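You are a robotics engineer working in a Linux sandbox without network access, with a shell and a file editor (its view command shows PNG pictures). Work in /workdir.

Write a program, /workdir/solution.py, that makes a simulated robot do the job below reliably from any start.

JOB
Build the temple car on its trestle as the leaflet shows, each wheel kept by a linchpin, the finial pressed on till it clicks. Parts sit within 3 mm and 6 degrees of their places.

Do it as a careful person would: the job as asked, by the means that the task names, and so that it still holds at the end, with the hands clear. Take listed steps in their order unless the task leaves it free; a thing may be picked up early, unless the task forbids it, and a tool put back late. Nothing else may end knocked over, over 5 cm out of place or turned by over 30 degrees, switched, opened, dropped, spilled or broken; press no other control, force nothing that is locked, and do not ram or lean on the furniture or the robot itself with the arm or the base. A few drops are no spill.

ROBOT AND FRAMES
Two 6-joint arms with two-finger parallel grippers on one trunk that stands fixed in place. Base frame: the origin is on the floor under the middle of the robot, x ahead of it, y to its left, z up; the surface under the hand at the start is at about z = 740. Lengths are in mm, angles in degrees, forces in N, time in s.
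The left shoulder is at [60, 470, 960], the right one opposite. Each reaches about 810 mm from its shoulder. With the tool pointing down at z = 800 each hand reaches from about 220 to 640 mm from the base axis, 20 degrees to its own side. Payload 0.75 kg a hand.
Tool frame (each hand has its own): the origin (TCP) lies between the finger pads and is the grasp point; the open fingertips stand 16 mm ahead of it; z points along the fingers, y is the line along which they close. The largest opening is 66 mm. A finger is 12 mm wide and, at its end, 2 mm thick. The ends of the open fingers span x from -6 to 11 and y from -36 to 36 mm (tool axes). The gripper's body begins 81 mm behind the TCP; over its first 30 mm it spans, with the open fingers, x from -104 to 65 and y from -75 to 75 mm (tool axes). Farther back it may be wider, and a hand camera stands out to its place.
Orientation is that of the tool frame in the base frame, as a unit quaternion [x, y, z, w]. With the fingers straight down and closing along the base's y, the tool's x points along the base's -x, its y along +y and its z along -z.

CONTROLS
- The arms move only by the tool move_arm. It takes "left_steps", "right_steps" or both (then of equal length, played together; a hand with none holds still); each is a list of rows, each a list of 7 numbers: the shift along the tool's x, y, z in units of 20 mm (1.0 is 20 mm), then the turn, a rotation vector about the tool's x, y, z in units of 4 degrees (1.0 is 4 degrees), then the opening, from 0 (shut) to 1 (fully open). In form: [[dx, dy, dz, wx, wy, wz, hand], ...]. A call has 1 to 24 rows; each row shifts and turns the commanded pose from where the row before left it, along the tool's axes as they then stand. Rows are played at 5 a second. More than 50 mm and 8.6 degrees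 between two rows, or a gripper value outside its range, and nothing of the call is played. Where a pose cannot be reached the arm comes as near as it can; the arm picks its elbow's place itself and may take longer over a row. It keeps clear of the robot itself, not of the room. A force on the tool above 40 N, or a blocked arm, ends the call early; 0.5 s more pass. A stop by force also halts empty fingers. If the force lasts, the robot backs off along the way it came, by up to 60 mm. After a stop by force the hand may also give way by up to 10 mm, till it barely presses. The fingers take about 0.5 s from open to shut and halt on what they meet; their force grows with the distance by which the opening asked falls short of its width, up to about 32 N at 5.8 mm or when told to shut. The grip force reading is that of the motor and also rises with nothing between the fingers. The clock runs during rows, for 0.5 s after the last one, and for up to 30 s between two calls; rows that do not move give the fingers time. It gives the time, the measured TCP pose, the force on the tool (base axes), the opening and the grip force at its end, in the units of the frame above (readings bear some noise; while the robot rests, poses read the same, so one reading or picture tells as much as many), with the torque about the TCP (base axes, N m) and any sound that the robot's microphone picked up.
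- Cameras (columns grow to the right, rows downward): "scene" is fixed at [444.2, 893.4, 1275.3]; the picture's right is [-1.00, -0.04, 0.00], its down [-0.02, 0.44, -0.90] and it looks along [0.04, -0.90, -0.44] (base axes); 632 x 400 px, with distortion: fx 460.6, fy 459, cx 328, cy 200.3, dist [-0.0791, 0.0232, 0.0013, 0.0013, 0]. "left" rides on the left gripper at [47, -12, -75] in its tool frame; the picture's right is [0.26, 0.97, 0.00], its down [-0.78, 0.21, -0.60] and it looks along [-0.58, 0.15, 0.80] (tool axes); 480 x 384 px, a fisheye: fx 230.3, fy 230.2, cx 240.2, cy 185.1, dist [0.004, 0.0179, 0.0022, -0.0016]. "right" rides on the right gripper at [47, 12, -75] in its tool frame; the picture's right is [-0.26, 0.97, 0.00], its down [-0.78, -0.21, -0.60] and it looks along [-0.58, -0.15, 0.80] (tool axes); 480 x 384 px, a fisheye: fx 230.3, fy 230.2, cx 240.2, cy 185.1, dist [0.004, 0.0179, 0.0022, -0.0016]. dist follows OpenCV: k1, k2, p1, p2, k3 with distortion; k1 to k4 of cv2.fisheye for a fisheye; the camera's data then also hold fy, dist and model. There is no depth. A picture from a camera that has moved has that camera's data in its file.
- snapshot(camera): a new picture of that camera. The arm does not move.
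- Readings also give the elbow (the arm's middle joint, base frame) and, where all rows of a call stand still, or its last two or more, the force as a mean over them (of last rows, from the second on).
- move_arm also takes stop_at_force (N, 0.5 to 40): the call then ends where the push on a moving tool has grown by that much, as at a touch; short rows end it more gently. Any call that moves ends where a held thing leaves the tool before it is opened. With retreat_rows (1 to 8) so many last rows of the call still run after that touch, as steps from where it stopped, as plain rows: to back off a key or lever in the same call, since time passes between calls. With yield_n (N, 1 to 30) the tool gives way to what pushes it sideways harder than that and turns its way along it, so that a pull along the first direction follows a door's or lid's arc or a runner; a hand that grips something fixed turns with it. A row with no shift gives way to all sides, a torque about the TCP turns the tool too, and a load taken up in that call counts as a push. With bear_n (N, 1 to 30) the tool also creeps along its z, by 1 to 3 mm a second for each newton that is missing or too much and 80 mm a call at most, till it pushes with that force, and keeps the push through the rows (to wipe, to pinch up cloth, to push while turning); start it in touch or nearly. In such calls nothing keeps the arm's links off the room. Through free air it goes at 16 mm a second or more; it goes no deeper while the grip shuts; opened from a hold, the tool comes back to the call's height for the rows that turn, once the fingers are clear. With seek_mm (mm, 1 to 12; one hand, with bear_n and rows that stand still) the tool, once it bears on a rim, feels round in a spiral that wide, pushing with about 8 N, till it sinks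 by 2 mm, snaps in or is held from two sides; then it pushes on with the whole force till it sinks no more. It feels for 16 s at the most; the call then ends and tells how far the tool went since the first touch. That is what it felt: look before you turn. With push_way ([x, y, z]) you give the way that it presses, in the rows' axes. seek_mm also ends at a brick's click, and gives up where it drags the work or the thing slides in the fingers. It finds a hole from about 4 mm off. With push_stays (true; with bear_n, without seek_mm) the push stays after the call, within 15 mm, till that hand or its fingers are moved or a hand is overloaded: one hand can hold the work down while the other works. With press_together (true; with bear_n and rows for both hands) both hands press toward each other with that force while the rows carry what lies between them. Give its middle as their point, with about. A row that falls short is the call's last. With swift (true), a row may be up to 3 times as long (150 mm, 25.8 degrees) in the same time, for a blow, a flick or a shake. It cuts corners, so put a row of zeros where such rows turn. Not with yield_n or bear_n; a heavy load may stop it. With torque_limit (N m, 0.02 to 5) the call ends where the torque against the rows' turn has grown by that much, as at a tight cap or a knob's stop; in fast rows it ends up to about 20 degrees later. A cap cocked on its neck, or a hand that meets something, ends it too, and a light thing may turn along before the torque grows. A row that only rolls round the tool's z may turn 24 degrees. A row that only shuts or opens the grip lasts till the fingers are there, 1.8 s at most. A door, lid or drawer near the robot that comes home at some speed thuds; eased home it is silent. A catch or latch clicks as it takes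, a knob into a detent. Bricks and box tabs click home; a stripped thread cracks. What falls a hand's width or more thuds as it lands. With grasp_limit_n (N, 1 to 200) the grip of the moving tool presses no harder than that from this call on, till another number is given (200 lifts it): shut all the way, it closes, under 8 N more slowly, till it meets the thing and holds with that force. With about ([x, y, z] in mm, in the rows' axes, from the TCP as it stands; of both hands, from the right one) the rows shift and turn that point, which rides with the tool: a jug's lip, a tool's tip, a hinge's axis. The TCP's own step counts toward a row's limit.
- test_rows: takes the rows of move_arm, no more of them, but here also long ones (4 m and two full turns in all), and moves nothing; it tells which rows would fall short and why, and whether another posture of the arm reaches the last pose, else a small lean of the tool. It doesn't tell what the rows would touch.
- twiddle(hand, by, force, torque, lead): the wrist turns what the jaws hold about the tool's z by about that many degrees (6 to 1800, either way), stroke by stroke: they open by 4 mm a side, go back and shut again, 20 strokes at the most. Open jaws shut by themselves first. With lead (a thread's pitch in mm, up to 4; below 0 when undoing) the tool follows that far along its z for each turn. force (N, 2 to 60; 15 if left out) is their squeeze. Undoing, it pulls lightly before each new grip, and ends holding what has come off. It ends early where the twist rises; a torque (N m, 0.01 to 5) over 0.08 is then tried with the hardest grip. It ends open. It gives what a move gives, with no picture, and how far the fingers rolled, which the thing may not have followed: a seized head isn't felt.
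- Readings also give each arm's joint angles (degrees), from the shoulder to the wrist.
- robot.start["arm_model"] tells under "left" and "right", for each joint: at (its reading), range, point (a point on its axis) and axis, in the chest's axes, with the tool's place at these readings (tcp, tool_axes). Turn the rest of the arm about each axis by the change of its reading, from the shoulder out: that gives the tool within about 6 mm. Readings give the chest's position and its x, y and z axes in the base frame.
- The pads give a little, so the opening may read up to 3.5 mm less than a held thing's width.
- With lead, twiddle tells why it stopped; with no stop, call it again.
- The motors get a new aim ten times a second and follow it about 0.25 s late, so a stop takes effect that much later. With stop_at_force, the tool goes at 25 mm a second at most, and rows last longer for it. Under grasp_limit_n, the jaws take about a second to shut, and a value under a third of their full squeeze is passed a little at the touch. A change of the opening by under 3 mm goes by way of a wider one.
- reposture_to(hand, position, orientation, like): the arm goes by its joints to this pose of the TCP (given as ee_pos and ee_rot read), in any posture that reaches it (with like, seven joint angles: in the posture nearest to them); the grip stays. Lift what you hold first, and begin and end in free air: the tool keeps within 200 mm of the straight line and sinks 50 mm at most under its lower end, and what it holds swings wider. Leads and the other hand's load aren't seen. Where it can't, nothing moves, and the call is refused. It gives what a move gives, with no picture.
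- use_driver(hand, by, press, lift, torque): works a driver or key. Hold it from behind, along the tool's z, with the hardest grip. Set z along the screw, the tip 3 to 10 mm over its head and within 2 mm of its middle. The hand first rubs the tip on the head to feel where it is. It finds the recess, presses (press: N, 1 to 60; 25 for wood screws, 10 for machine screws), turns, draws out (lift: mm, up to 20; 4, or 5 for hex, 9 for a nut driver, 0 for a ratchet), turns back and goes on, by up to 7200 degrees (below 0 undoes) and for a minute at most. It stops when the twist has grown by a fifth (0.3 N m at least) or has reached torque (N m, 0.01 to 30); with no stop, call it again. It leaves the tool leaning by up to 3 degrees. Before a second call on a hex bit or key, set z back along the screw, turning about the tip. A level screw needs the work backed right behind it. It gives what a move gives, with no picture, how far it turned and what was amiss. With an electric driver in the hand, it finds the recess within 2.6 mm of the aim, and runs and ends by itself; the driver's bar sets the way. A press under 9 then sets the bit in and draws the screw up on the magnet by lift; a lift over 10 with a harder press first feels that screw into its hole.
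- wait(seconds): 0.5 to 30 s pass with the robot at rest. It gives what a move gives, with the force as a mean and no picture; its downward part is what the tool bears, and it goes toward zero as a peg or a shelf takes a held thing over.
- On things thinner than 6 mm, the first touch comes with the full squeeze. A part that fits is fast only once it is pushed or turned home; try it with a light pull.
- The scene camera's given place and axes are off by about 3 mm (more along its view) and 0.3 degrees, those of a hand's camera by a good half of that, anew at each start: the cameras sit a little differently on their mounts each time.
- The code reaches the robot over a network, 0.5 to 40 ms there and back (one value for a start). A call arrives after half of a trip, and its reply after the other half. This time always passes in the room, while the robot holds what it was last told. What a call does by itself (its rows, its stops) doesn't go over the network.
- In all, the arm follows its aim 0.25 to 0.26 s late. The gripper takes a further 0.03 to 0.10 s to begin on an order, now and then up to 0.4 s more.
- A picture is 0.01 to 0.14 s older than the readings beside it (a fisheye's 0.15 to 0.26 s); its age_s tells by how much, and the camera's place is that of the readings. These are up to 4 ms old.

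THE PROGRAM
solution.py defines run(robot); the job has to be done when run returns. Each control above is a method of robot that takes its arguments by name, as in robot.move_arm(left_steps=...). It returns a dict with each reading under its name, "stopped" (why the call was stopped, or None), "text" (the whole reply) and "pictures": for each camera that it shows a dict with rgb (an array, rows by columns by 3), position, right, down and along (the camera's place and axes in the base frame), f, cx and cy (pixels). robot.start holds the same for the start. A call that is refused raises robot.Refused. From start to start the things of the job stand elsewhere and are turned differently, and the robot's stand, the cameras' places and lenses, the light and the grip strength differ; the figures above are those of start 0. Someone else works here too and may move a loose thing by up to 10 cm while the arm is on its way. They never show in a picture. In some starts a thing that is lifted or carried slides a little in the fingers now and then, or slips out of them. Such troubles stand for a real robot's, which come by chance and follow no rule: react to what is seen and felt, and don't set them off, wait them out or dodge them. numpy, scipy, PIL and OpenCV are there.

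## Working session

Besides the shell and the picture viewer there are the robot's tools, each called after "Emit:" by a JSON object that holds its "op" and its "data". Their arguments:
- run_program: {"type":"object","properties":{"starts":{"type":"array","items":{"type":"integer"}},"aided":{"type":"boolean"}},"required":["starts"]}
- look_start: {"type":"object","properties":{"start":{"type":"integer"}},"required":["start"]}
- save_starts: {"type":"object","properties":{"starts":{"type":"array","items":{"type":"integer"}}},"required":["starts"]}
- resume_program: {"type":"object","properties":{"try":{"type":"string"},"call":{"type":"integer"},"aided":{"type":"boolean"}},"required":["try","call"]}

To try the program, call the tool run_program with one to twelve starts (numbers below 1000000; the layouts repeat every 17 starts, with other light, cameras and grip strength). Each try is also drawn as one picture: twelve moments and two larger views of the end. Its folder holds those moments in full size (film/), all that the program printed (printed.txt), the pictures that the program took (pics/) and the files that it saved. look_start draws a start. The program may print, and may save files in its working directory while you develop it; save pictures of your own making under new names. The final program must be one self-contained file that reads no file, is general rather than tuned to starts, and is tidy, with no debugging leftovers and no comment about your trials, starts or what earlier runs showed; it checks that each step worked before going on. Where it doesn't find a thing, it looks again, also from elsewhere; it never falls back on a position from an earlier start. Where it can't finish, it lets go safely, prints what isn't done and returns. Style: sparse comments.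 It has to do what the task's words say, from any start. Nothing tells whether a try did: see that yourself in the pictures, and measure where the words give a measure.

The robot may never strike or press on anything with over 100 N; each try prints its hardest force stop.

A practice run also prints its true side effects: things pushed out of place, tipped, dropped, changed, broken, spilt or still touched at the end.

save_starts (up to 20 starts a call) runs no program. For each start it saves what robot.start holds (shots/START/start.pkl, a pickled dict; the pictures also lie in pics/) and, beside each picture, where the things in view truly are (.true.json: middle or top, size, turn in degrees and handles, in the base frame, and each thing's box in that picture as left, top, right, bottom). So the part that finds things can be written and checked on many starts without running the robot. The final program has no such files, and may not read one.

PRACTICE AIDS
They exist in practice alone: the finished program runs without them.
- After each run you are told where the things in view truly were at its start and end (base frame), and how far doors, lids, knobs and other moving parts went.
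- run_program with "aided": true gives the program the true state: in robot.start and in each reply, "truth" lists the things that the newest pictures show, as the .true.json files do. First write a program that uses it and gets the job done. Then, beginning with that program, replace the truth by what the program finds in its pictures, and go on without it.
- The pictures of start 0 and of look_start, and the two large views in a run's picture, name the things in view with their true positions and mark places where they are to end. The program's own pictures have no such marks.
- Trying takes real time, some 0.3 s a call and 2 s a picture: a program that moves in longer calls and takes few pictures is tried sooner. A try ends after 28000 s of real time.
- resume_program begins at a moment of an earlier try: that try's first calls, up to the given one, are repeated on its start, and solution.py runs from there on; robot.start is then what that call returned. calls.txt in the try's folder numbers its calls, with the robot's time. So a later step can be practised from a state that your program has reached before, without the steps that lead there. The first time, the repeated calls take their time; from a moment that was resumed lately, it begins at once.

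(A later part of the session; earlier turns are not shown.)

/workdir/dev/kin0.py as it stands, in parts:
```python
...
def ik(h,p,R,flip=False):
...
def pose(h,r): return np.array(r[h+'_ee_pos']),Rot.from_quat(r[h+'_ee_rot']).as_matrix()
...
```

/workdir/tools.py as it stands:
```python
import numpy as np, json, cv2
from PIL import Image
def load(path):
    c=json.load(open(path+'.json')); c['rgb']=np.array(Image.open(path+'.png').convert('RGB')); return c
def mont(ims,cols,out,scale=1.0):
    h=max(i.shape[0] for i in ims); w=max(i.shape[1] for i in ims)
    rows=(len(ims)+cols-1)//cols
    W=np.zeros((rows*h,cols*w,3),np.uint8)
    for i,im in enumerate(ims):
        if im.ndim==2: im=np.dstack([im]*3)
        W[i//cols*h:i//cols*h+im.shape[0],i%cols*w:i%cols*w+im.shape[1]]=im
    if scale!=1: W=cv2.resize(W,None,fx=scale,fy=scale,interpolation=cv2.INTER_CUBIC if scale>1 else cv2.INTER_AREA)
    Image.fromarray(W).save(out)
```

```bash
cd /workdir; python3 -c "
exec(open('dev/kin0.py').read())
from tools import *
np.set_printoptions(suppress=True,linewidth=200)
log,pics=pickle.load(open('runs/004_start0/data.pkl','rb'))
prev={}
for h,p,R,r in log:
    qc=ik(h,p,R); qm=ik(h,*pose(h,r))
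    dq=np.degrees(qc-prev[h]) if h in prev else np.zeros(6)
    print(h[0],np.round(pose(h,r)[0]-p,1),np.round(np.degrees(qm-qc),2),np.round(dq).astype(int),r[h+'_mean force'])
    prev[h]=qc
ims=[]
for i,p in enumerate(pics):
    if p['cam']=='scene':continue
    im=np.ascontiguousarray(p['rgb'][::-1,::-1]); cv2.putText(im,str(i),(5,25),0,0.8,(255,255,0),2); ims.append(im)
for k in range(4): mont(ims[k*12:k*12+12],4,f'tmp/m{k}.png')
"
```

```text
r [ 0.9  0.4 -2.9] [-0.48  0.88 -0.18  0.64  0.31 -0.51] [0 0 0 0 0 0] [5.6, 1.84, 2.31]
l [-0.9 -2.4  5.2] [-0.28 -0.41 -0.49 -0.21  0.54 -0.46] [0 0 0 0 0 0] [0.25, -0.24, 2.81]
l [ 1.1 -0.6  2.9] [ 0.11 -0.21 -0.28 -0.18  0.03 -0.24] [-11  18 -19  -3  11  10] [-6.23, 4.61, -1.57]
l [0.5 1.7 2.9] [ 0.18 -0.05 -0.47 -0.02  0.77 -0.02] [ -9  11 -18   3  -2   1] [-6.69, 7.2, -1.55]
l [ -1.2  -0.8 -12.3] [-0.18  1.76 -0.51  0.03  0.27 -0.44] [  4  -5  19   0 -13  34] [7.22, -7.07, -0.79]
l [-1.4 -0.6  1.8] [-0.08 -0.42  0.37 -0.17 -0.15 -0.04] [ 9  3 -6  0  2 39] [-7.9, 4.94, -1.07]
l [ -0.4   1.9 -12.6] [ 0.14  1.69 -0.56  0.04  0.59 -0.15] [ -2  -5  13  -2 -24   9] [7.75, -5.51, -1.36]
l [1.4 0.4 4.5] [ 0.1  -0.35 -0.28  0.12  0.38 -0.31] [ -1   2   1  -1 -13  10] [1.87, -0.74, 2.53]
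l [ 2.5 -1.3  3.8] [ 0.06 -0.08 -0.56  0.07  0.2   0.21] [ -7   0   1   4   4 -80] [0.55, -0.47, 1.26]
l [-0.5  2.   1.3] [ 0.18 -0.37  0.34 -0.39  0.17  0.54] [ -5   4  -9   4  -1 -48] [-5.61, 6.37, 0.76]
l [-3.1  0.1  1.6] [-0.2  -0.34  0.09 -0.06  0.79  0.45] [  5   3  -4  -2  -5 -44] [-6.36, 5.38, 1.23]
l [-1.4 -1.1  2.1] [-0.19 -0.15 -0.18  0.13  0.45  0.17] [  2   1  -7  -1   5 -47] [-7.34, 6.41, -0.16]
l [ -1.5  -0.6 -19. ] [-0.09  2.15 -0.66 -0.14  0.49  0.15] [  7  -3   4  -6  -1 -14] [9.31, -6.42, -1.13]
l [ -0.2  -3.7 -15.1] [-0.37  1.98 -0.47 -0.01 -0.42 -0.2 ] [ 7 -5  4  4 21 -5] [8.35, -4.54, -1.81]
l [  0.8  -2.1 -11.4] [-0.03  1.95 -0.86 -0.39  0.09 -0.51] [ 0 -5 11  1  3 44] [7.38, -3.52, -2.5]
l [-0.9 -0.6 -6.1] [-0.08  1.04 -0.45 -0.13  0.37 -0.39] [-9  1  1  0 -2 51] [0.36, 0.18, -1.85]
l [ 1.1 -0.6  2.6] [ 0.09 -0.17 -0.28 -0.11  0.21 -0.34] [-8  1  0  0 -1 32] [-3.4, 3.47, 1.48]
l [-2.2 -2.9 -7.6] [-0.49  1.58 -0.7  -0.12  0.46 -0.51] [  6 -11  18   0  -7  26] [5.4, -4.42, -1.67]
l [ 0.5 -2.3 -4.6] [-0.08  0.98 -0.35 -0.42 -0.13  0.38] [ 11  -8   2   0   5 -79] [4.88, -2.98, -2.34]
l [ 0.2 -3.1 -2.7] [-0.35  0.89 -0.4  -0.39  0.12 -0.24] [ 10 -13  17   0  -3  70] [5.96, -2.39, -1.12]
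l [-2.2 -2.9  1.8] [-0.08 -0.57  0.35 -0.85  0.13  0.66] [ 15  10 -12   0   2  85] [-5.22, -0.52, -0.64]
l [-3.9 -0.4  1.5] [ 0.13 -0.63  0.52 -0.76  0.35  0.54] [-7  5 -7  2 -8 71] [-5.37, 1.14, 0.93]
l [-0.4 -2.   1.1] [-0.1  -0.04 -0.16 -0.41  0.22  0.28] [ -6  13 -18  -3   5 -54] [-7.2, 2.41, -0.58]
l [-0.8 -2.6  2.2] [-0.24 -0.31  0.07 -0.27 -0.03  0.05] [ -7   5  -1   1   6 -17] [-6.59, 3.01, 0.32]
l [-1.3  0.  -8.6] [ 0.04  1.28 -0.33 -0.55  0.27  0.52] [ -9 -12  20   2 -28 -71] [5.96, -3.82, -1.94]
l [ 0.5 -1.3 -5.3] [ 0.05  0.54  0.57 -0.38 -0.61  0.53] [ 16 -37   2  -2  55 -12] [0.39, -0.24, -4.21]
r [ 0.4 -0.1  4.6] [-0.53 -0.62 -0.24  0.83  0.31 -0.95] [  6  16   4   0 -20   6] [0.48, -0.19, 3.47]
r [-1.2  1.4  4. ] [-0.01 -0.74  0.11  0.67  0.35 -0.19] [  0  15   2   0 -18 -10] [-1.48, -0.63, 2.36]
r [-3.2  2.   2.2] [ 0.19 -0.6   0.49  0.68  0.03 -0.16] [  1  11 -15  -3  -6   4] [-4.58, -2.47, 2.09]
r [0.1 0.1 2.5] [-0.3  -0.47  0.26  0.78 -0.24 -0.28] [ 12   4 -10   3  15   0] [-6.14, -4.83, 0.3]
r [ 0.  -1.  -4.2] [-0.49  0.93 -0.25  0.76  0.18 -0.92] [  8 -19  31   0 -11   8] [5.26, 4.41, -2.35]
r [ 0.5 -0.3  5.2] [-0.11 -0.86  0.09  0.04  0.2   0.14] [ 10   6 -13   0   8 -10] [-3.34, -4.46, 0.19]
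r [-2.   1.4  3.2] [ 0.22 -0.59  0.33  0.19 -0.19  0.17] [-10  13 -28   0  14 -10] [-6.14, -5.68, -0.54]
r [-0.8  2.3  6.3] [ 0.05 -0.71 -0.    0.71  0.08 -0.39] [ -1   2   6  -1 -23  -1] [0.14, 0.8, 2.92]
r [-2.4  1.2  2.5] [ 0.09 -0.3  -0.1   0.94  0.62 -0.68] [  1   3  -4  -3 -14 -47] [-6.05, -5.17, 1.35]
r [-0.2 -0.7  3.9] [-0.11 -0.52  0.16  0.73  0.19 -0.48] [  1   3  -1  -5 -12 -34] [-4.19, -4.66, 1.81]
r [-1.  -2.2 -4.4] [-0.12  0.17  0.31  0.37  0.18 -0.05] [  3  -1  -3   5   4 -76] [-4.14, -4.61, -1.49]
r [ -0.7   0.4 -18.9] [-0.18  2.04 -0.1   1.23 -0.39 -0.99] [-12  -6   2   7  14 -12] [7.03, 5.23, -3.03]
r [ -3.    0.  -13.8] [-0.06  1.43  0.24  0.69 -0.18 -0.64] [-6  0  0 -3 20 46] [2.63, 1.86, -2.75]
r [-0.7  1.5  3. ] [-0.01 -0.31 -0.05  0.56  0.16 -0.52] [-1  3 -6  0  2 89] [-8.5, -4.13, -0.71]
r [-1.3 -2.7 -3.7] [-0.32  0.23  0.15  0.9   0.52 -0.72] [ 21  -1   5  -2 -14  77] [-1.22, -1.64, -0.2]
r [ 1.2 -1.6  4.3] [-0.28 -0.51  0.02  0.33  0.36 -0.52] [ 6  1 -2  0  1 61] [-3.57, -5.82, 0.82]
r [  0.5   1.8 -10.8] [-0.01  1.85 -0.87  0.29  0.19 -0.89] [-3 -9 14  2  5 56] [4.75, 6.69, -3.02]
r [ 0.7  2.3 -5. ] [-0.03  1.17 -0.51  0.53 -0.15 -0.44] [-13 -13  22   0   1  -3] [5.51, 4.8, -2.99]
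r [ 0.6  0.2 -5.7] [-0.51  0.85  0.39  0.64 -0.22 -0.54] [ -23  -30   -4    0   34 -143] [1.46, 0.99, -4.07]
```

View /workdir/tmp/m0.png

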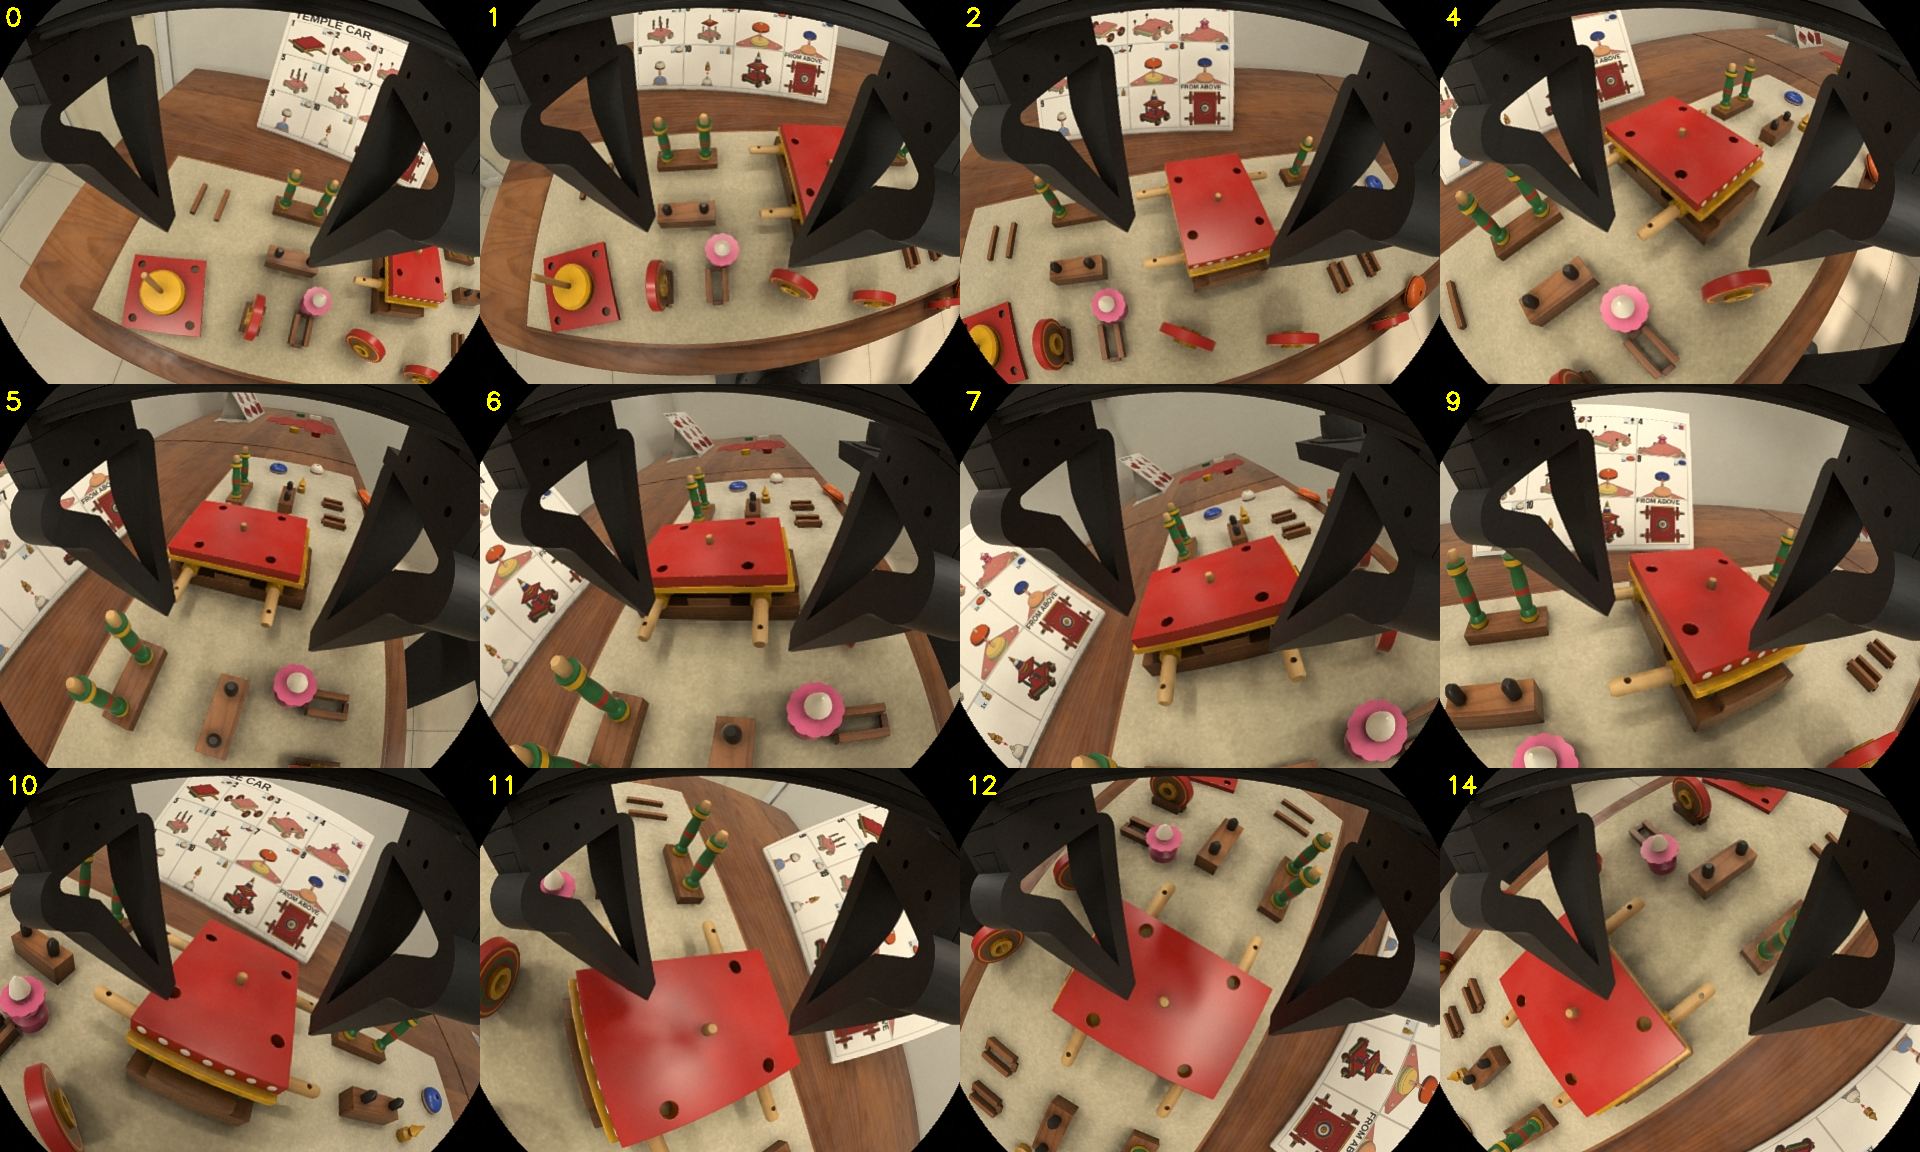

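View /workdir/tmp/m1.png

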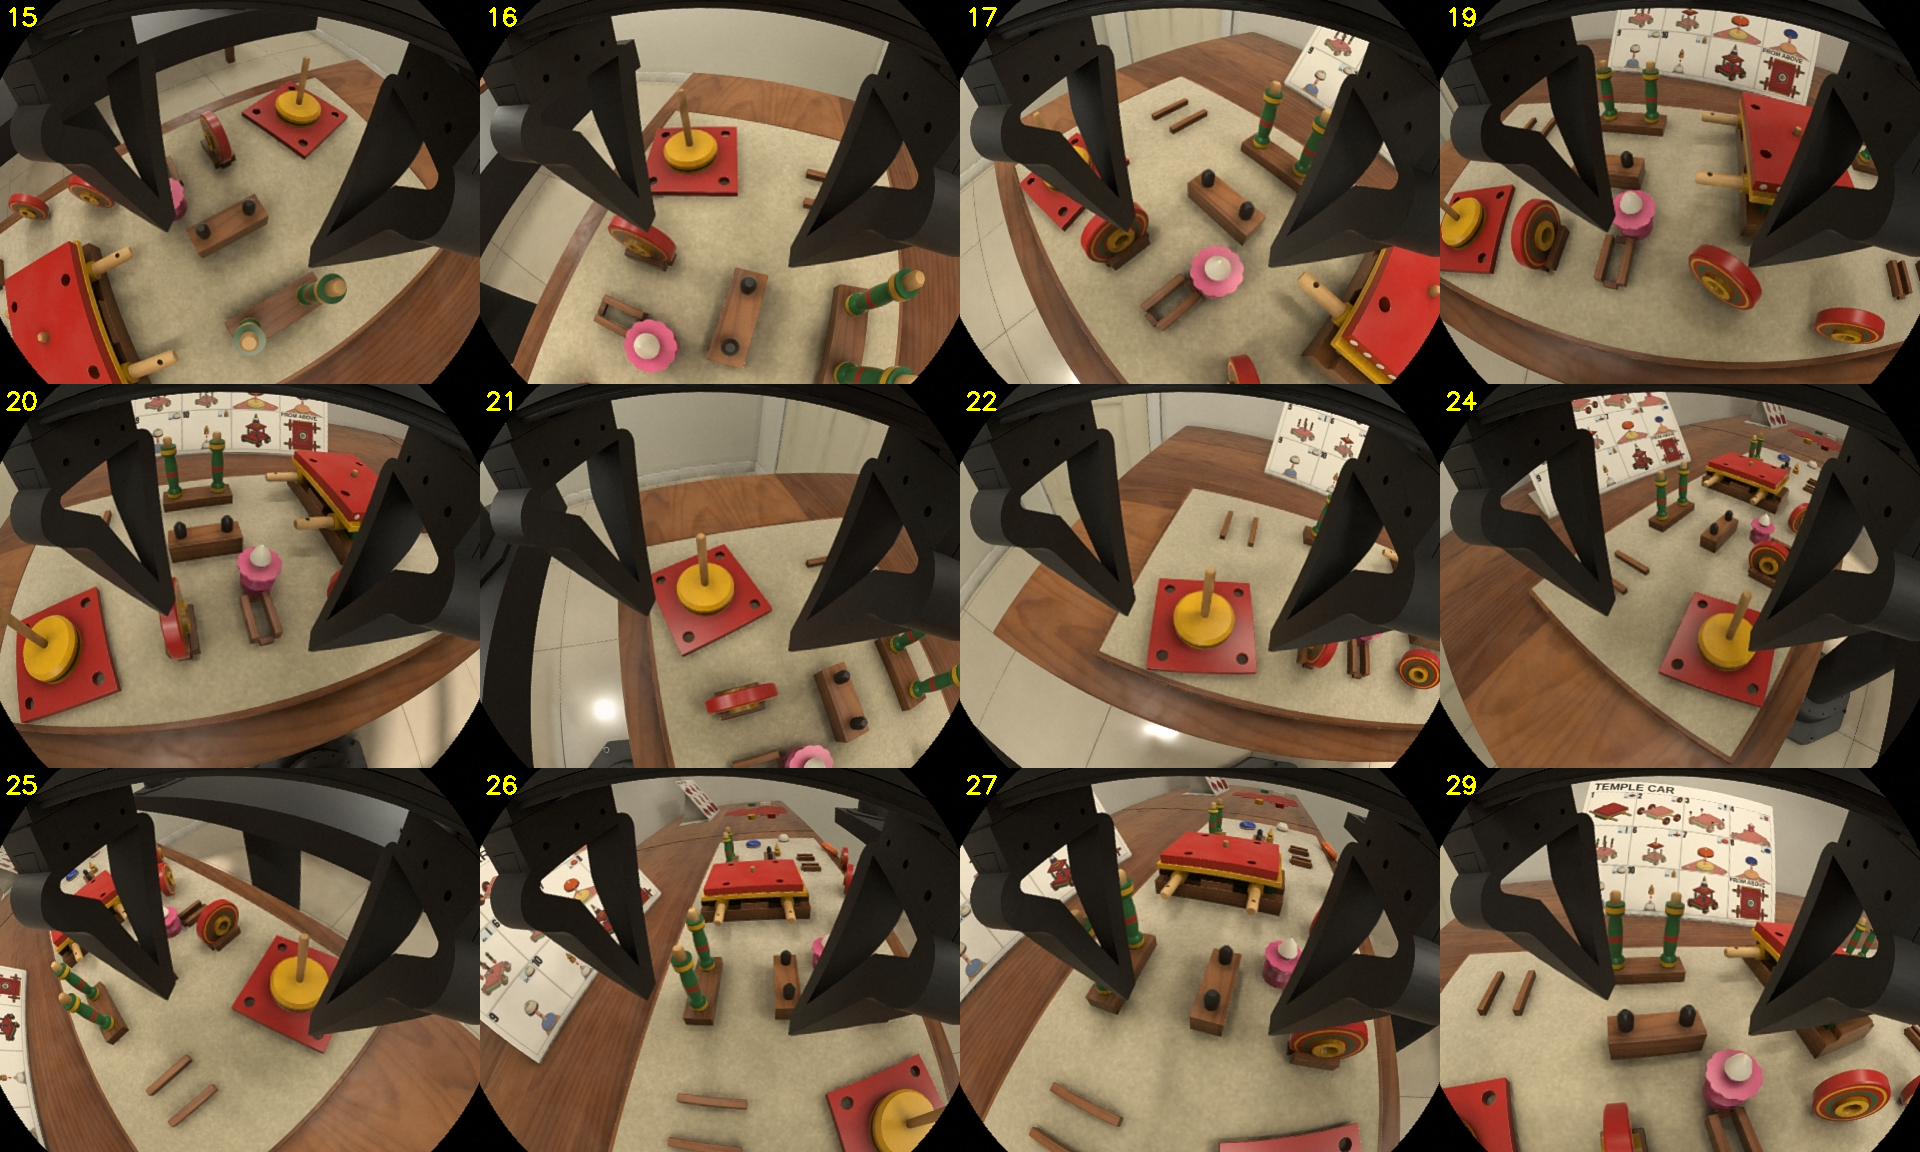

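View /workdir/tmp/m2.png

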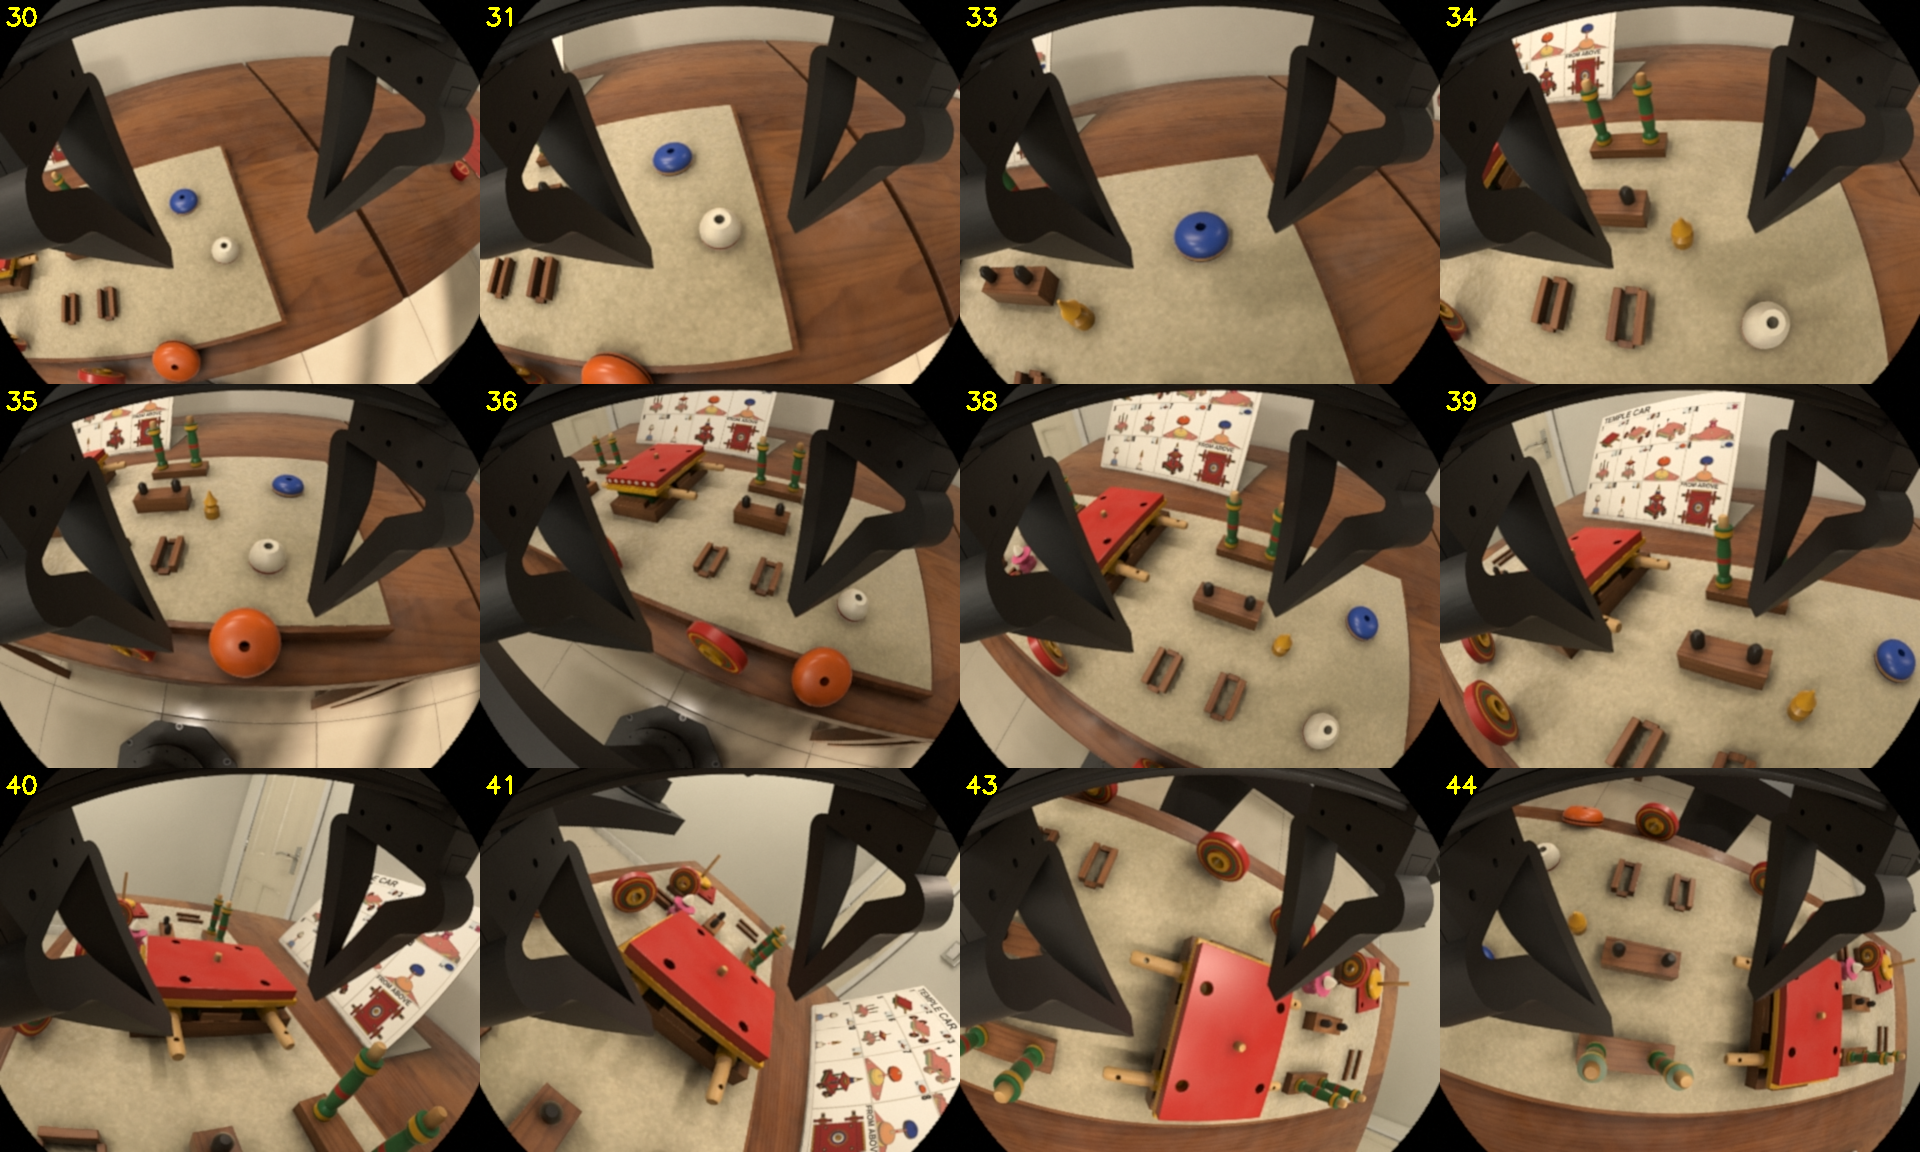

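```bash
cd /workdir; cat >> tools.py <<'EOF'
def rays(pic,uv):
    uv=np.atleast_2d(np.array(uv,float)); K=np.array([[pic['f'],0,pic['cx']],[0,pic['fy'],pic['cy']],[0,0,1]])
    if pic['model']=='fisheye': x=cv2.fisheye.undistortPoints(uv[None],K,np.array(pic['dist']))[0]
    else: x=cv2.undistortPoints(uv[:,None],K,np.array(pic['dist']))[:,0]
    d=np.c_[x,np.ones(len(x))]; return d/np.linalg.norm(d,axis=1)[:,None]
def zoom(pic,X,half=40,n=320,R=None,p=None,up=(0,0,1)):
    """rectified look at point X, half = half width in mm at X"""
    if R is None: R=np.c_[pic['right'],pic['down'],pic['along']]; p=np.array(pic['position'])
    z=np.array(X)-p; d=np.linalg.norm(z); z=z/d
    x=np.cross(z,up); x/=np.linalg.norm(x); y=np.cross(z,x)
    g=(np.arange(n)-(n-1)/2)/n*2*half
    P=(z*d+g[None,:,None]*x+g[:,None,None]*y)@R
    K=np.array([[pic['f'],0,pic['cx']],[0,pic['fy'],pic['cy']],[0,0,1]])
    if pic['model']=='fisheye': uv=cv2.fisheye.projectPoints(P.reshape(1,-1,3),np.zeros(3),np.zeros(3),K,np.array(pic['dist']))[0]
    else: uv=cv2.projectPoints(P.reshape(-1,3),np.zeros(3),np.zeros(3),K,np.array(pic['dist']))[0]
    uv=uv.reshape(n,n,2).astype(np.float32)
    return cv2.remap(pic['rgb'],uv[...,0],uv[...,1],cv2.INTER_CUBIC)
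EOF
python3 -c "
import pickle
from tools import *
log,pics=pickle.load(open('runs/004_start0/data.pkl','rb'))
L=[(9,[569,203,806],55),(6,[569,203,806],55),(9,[479,208,779],30),(29,[479,253,785],25),(29,[427,190,782],35),(10,[427,190,782],35),(20,[427,190,782],35),(19,[389,263,786],40),(19,[379,114,786],40),(21,[389,263,786],40),(22,[384,381,803],70),(16,[384,381,803],70),(33,[518,-296,766],35),(33,[456,-202,775],30),(34,[424,-337,769],30),(35,[424,-337,769],30),(35,[302,-247,761],40),(44,[302,-247,761],40)]
mont([zoom(pics[i],X,h) for i,X,h in L],6,'tmp/a.png')
mont([pics[i]['rgb'][::-1,::-1] for i in (6,12)],2,'tmp/b.png',2)
"
```

```text
(no output)
```

View /workdir/tmp/a.png

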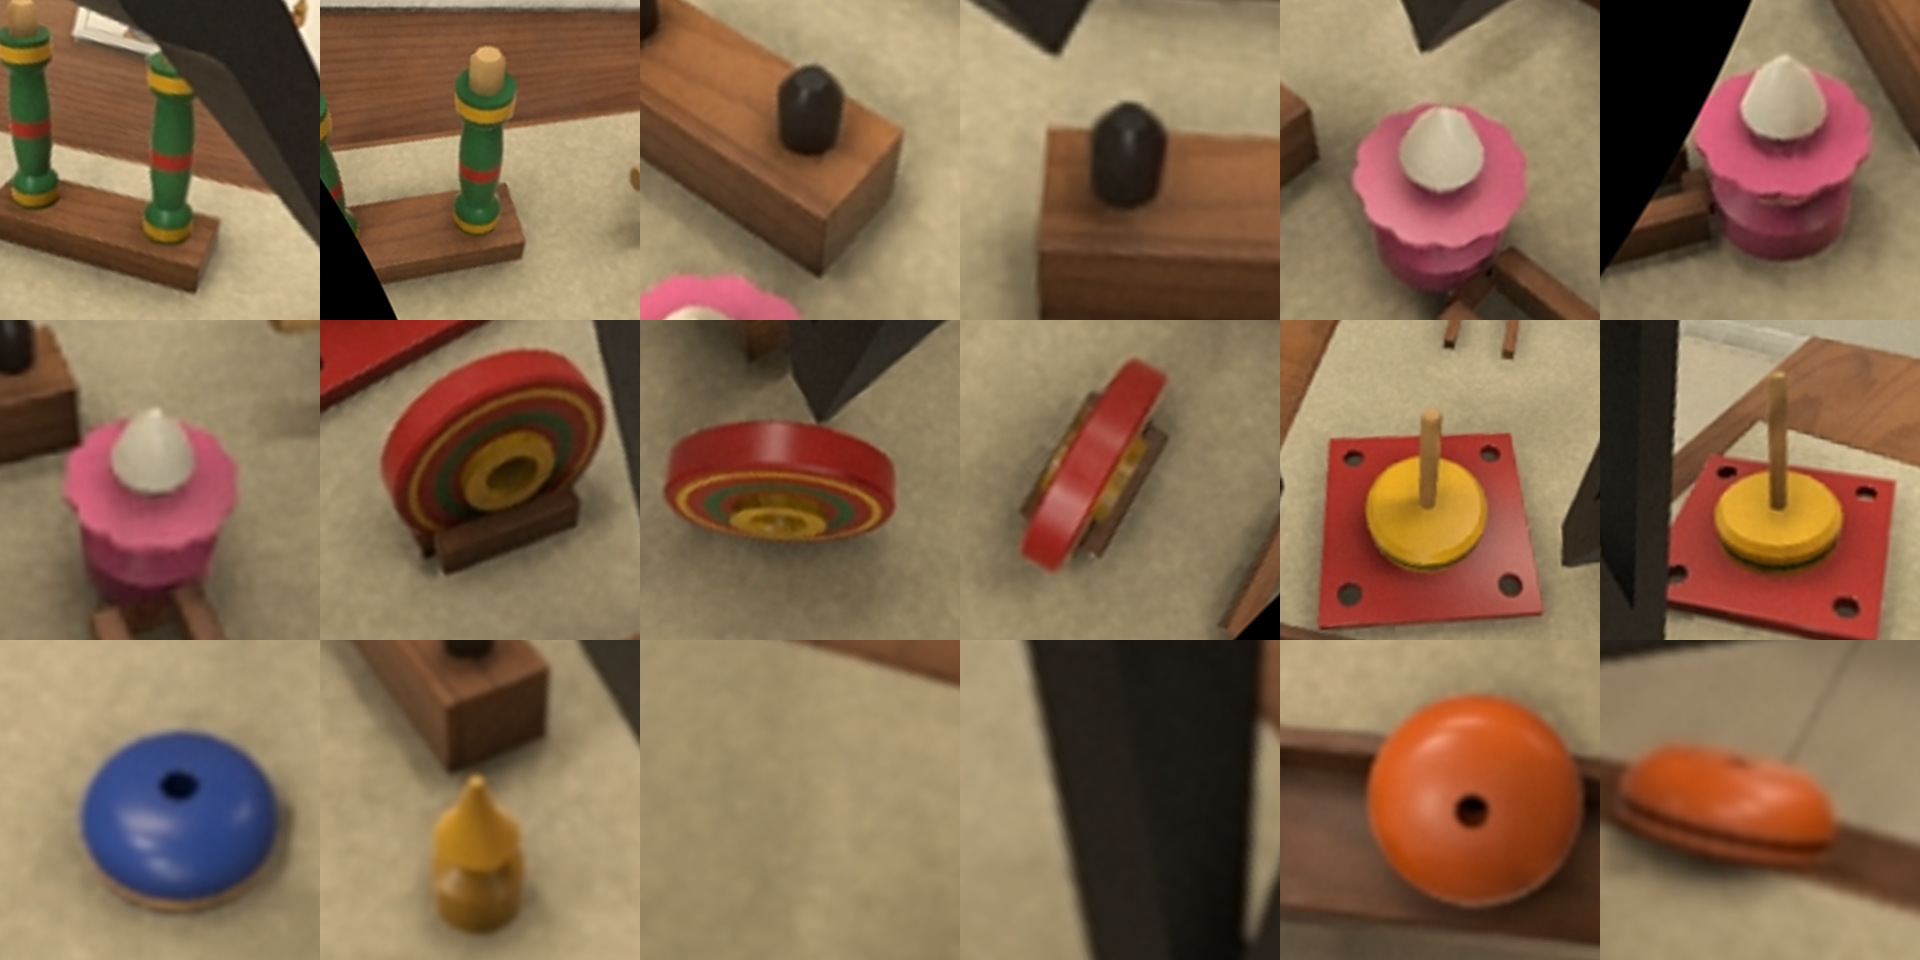

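View /workdir/tmp/b.png

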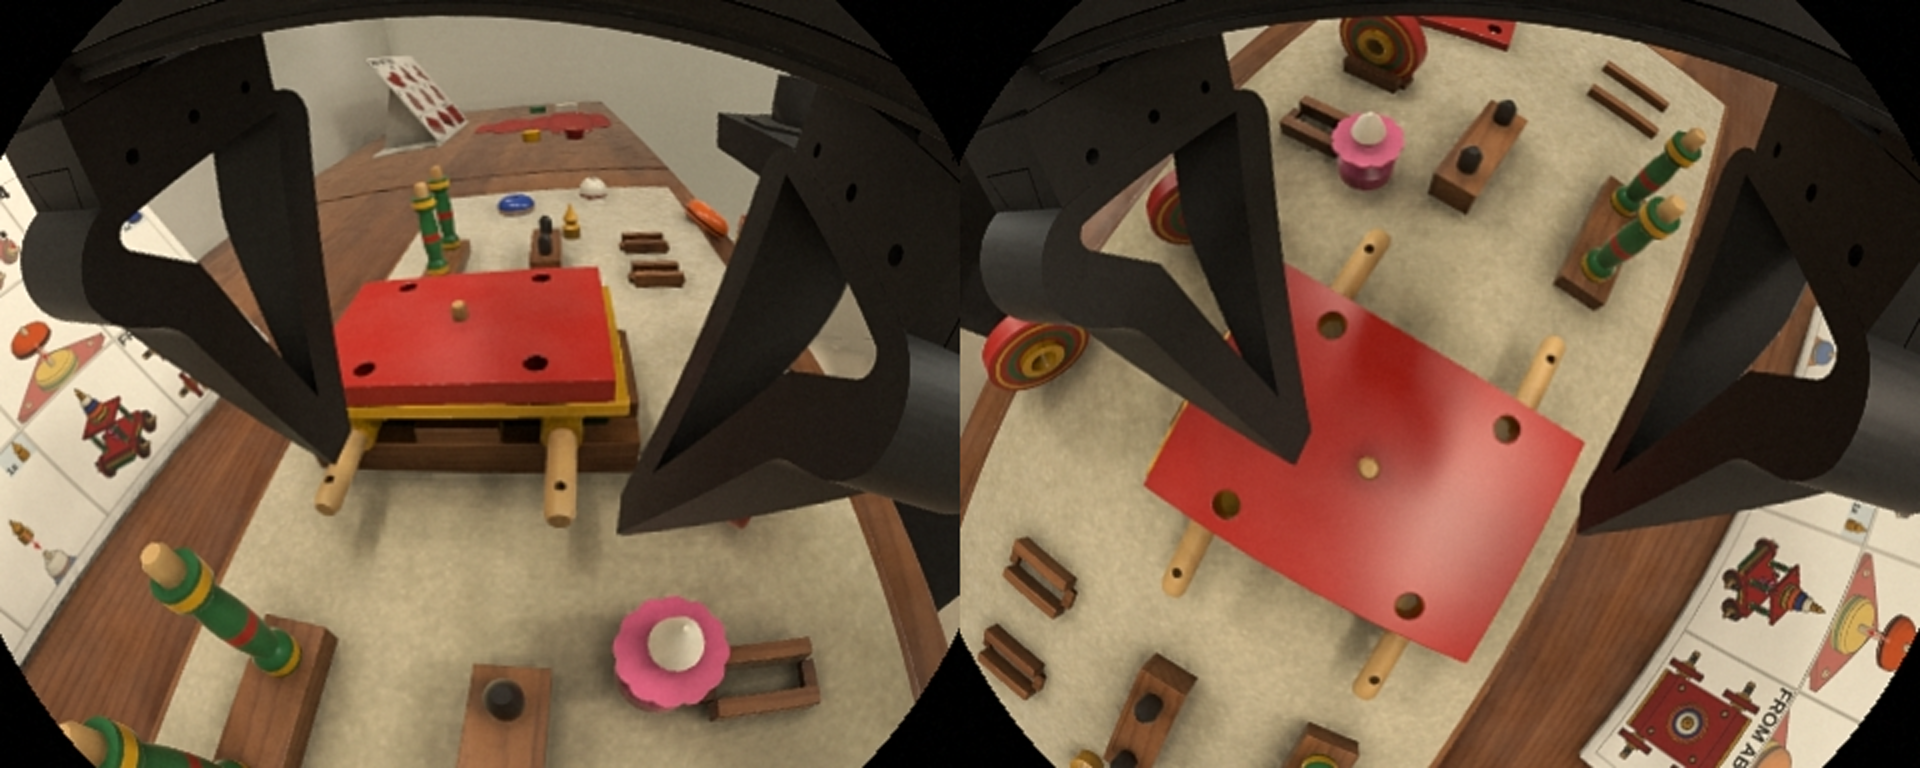

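```bash
cd /workdir; cat > tmp/ba0.py <<'EOF'
import pickle,sys
sys.path.insert(0,'.')
from tools import *
from scipy.optimize import least_squares
from scipy.spatial.transform import Rotation as Rot
log,pics=pickle.load(open('runs/004_start0/data.pkl','rb'))
for i,p in enumerate(pics):
    for t in p['truth']:
        if t['name']=='white dome' and i>28: print(i,t['centre'],end=';')
def pts(d):
    cx,cy,z,hx,hy,ex,ey,ax,ay,az,pz=d
    H=lambda a,b:[cx+a*hx,cy+b*hy,z]; C=lambda a,b:[cx+a*ex,cy+b*ey,z]; A=lambda a,b:[cx+a*ax,cy+b*ay,az]
    return {6:[([569,203,851],(153,553)),([569,-107,851],(420,185)),([569,-162,851],(436,168)),([479,208,797],(503,700)),([456,-202,793],(570,202)),([518,-296,766],(516,204)),([479,-157,797],(545,216)),
      (H(1,1),(364,368)),(H(-1,1),(535,362)),(H(1,-1),(407,287)),(H(-1,-1),(541,277)),(C(-1,1),(614,379)),(C(-1,-1),(598,267)),(C(1,-1),(366,281)),(A(1,1),(329,479)),(A(-1,1),(560,486)),([cx,cy,pz],(459,303))],
     12:[([569,203,851],(1675,203)),([569,258,851],(1697,135)),([479,208,797],(1471,150)),([479,253,797],(1508,103)),([427,190,806],(1370,115)),(H(-1,1),(1332,325)),(H(1,1),(1506,428)),(H(-1,-1),(1225,504)),(H(1,-1),(1409,605)),
      (C(1,1),(1584,442)),(C(1,-1),(1467,661)),(C(-1,-1),(1145,484)),(A(-1,1),(1369,248)),(A(1,1),(1550,358)),(A(-1,-1),(1176,573)),(A(1,-1),(1374,680)),([cx,cy,pz],(1368,468))]}
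def res(x):
    out=[]
    for k,(i,L) in enumerate(pts(x[12:]).items()):
        pic=pics[i]; R=Rot.from_rotvec(x[k*6:k*6+3]).as_matrix()@np.c_[pic['right'],pic['down'],pic['along']]; p=pic['position']+x[k*6+3:k*6+6]
        X=np.array([a for a,b in L]); uv=np.array([(479-(b[0]%960-.5)/2,383-(b[1]-.5)/2) for a,b in L])
        d=(X-p)@R; d/=np.linalg.norm(d,axis=1)[:,None]
        out.append(((d-rays(pic,uv))*230).ravel())
    return np.concatenate(out)
s=least_squares(res,np.r_[np.zeros(12),509,48,810,38,38,65,48,42,85,790,820],loss='soft_l1')
print();print(np.round(s.x[12:],1),np.std(s.fun)); print(np.round(s.x[:12].reshape(2,6)*[57.3,57.3,57.3,1,1,1],2))
EOF
python3 tmp/ba0.py
```

```text
29 [424.0, -337.0, 769.0];30 [424.0, -337.0, 769.0];31 [424.0, -337.0, 769.0];
[514.4  47.6 821.   38.   38.   69.3  49.3  48.   82.3 796.9 828.9] 0.3191264280561982
[[-2.81  0.45  1.98 -0.86  2.78  1.97]
 [-2.26  0.66  1.48  1.72  4.77  6.43]]
```

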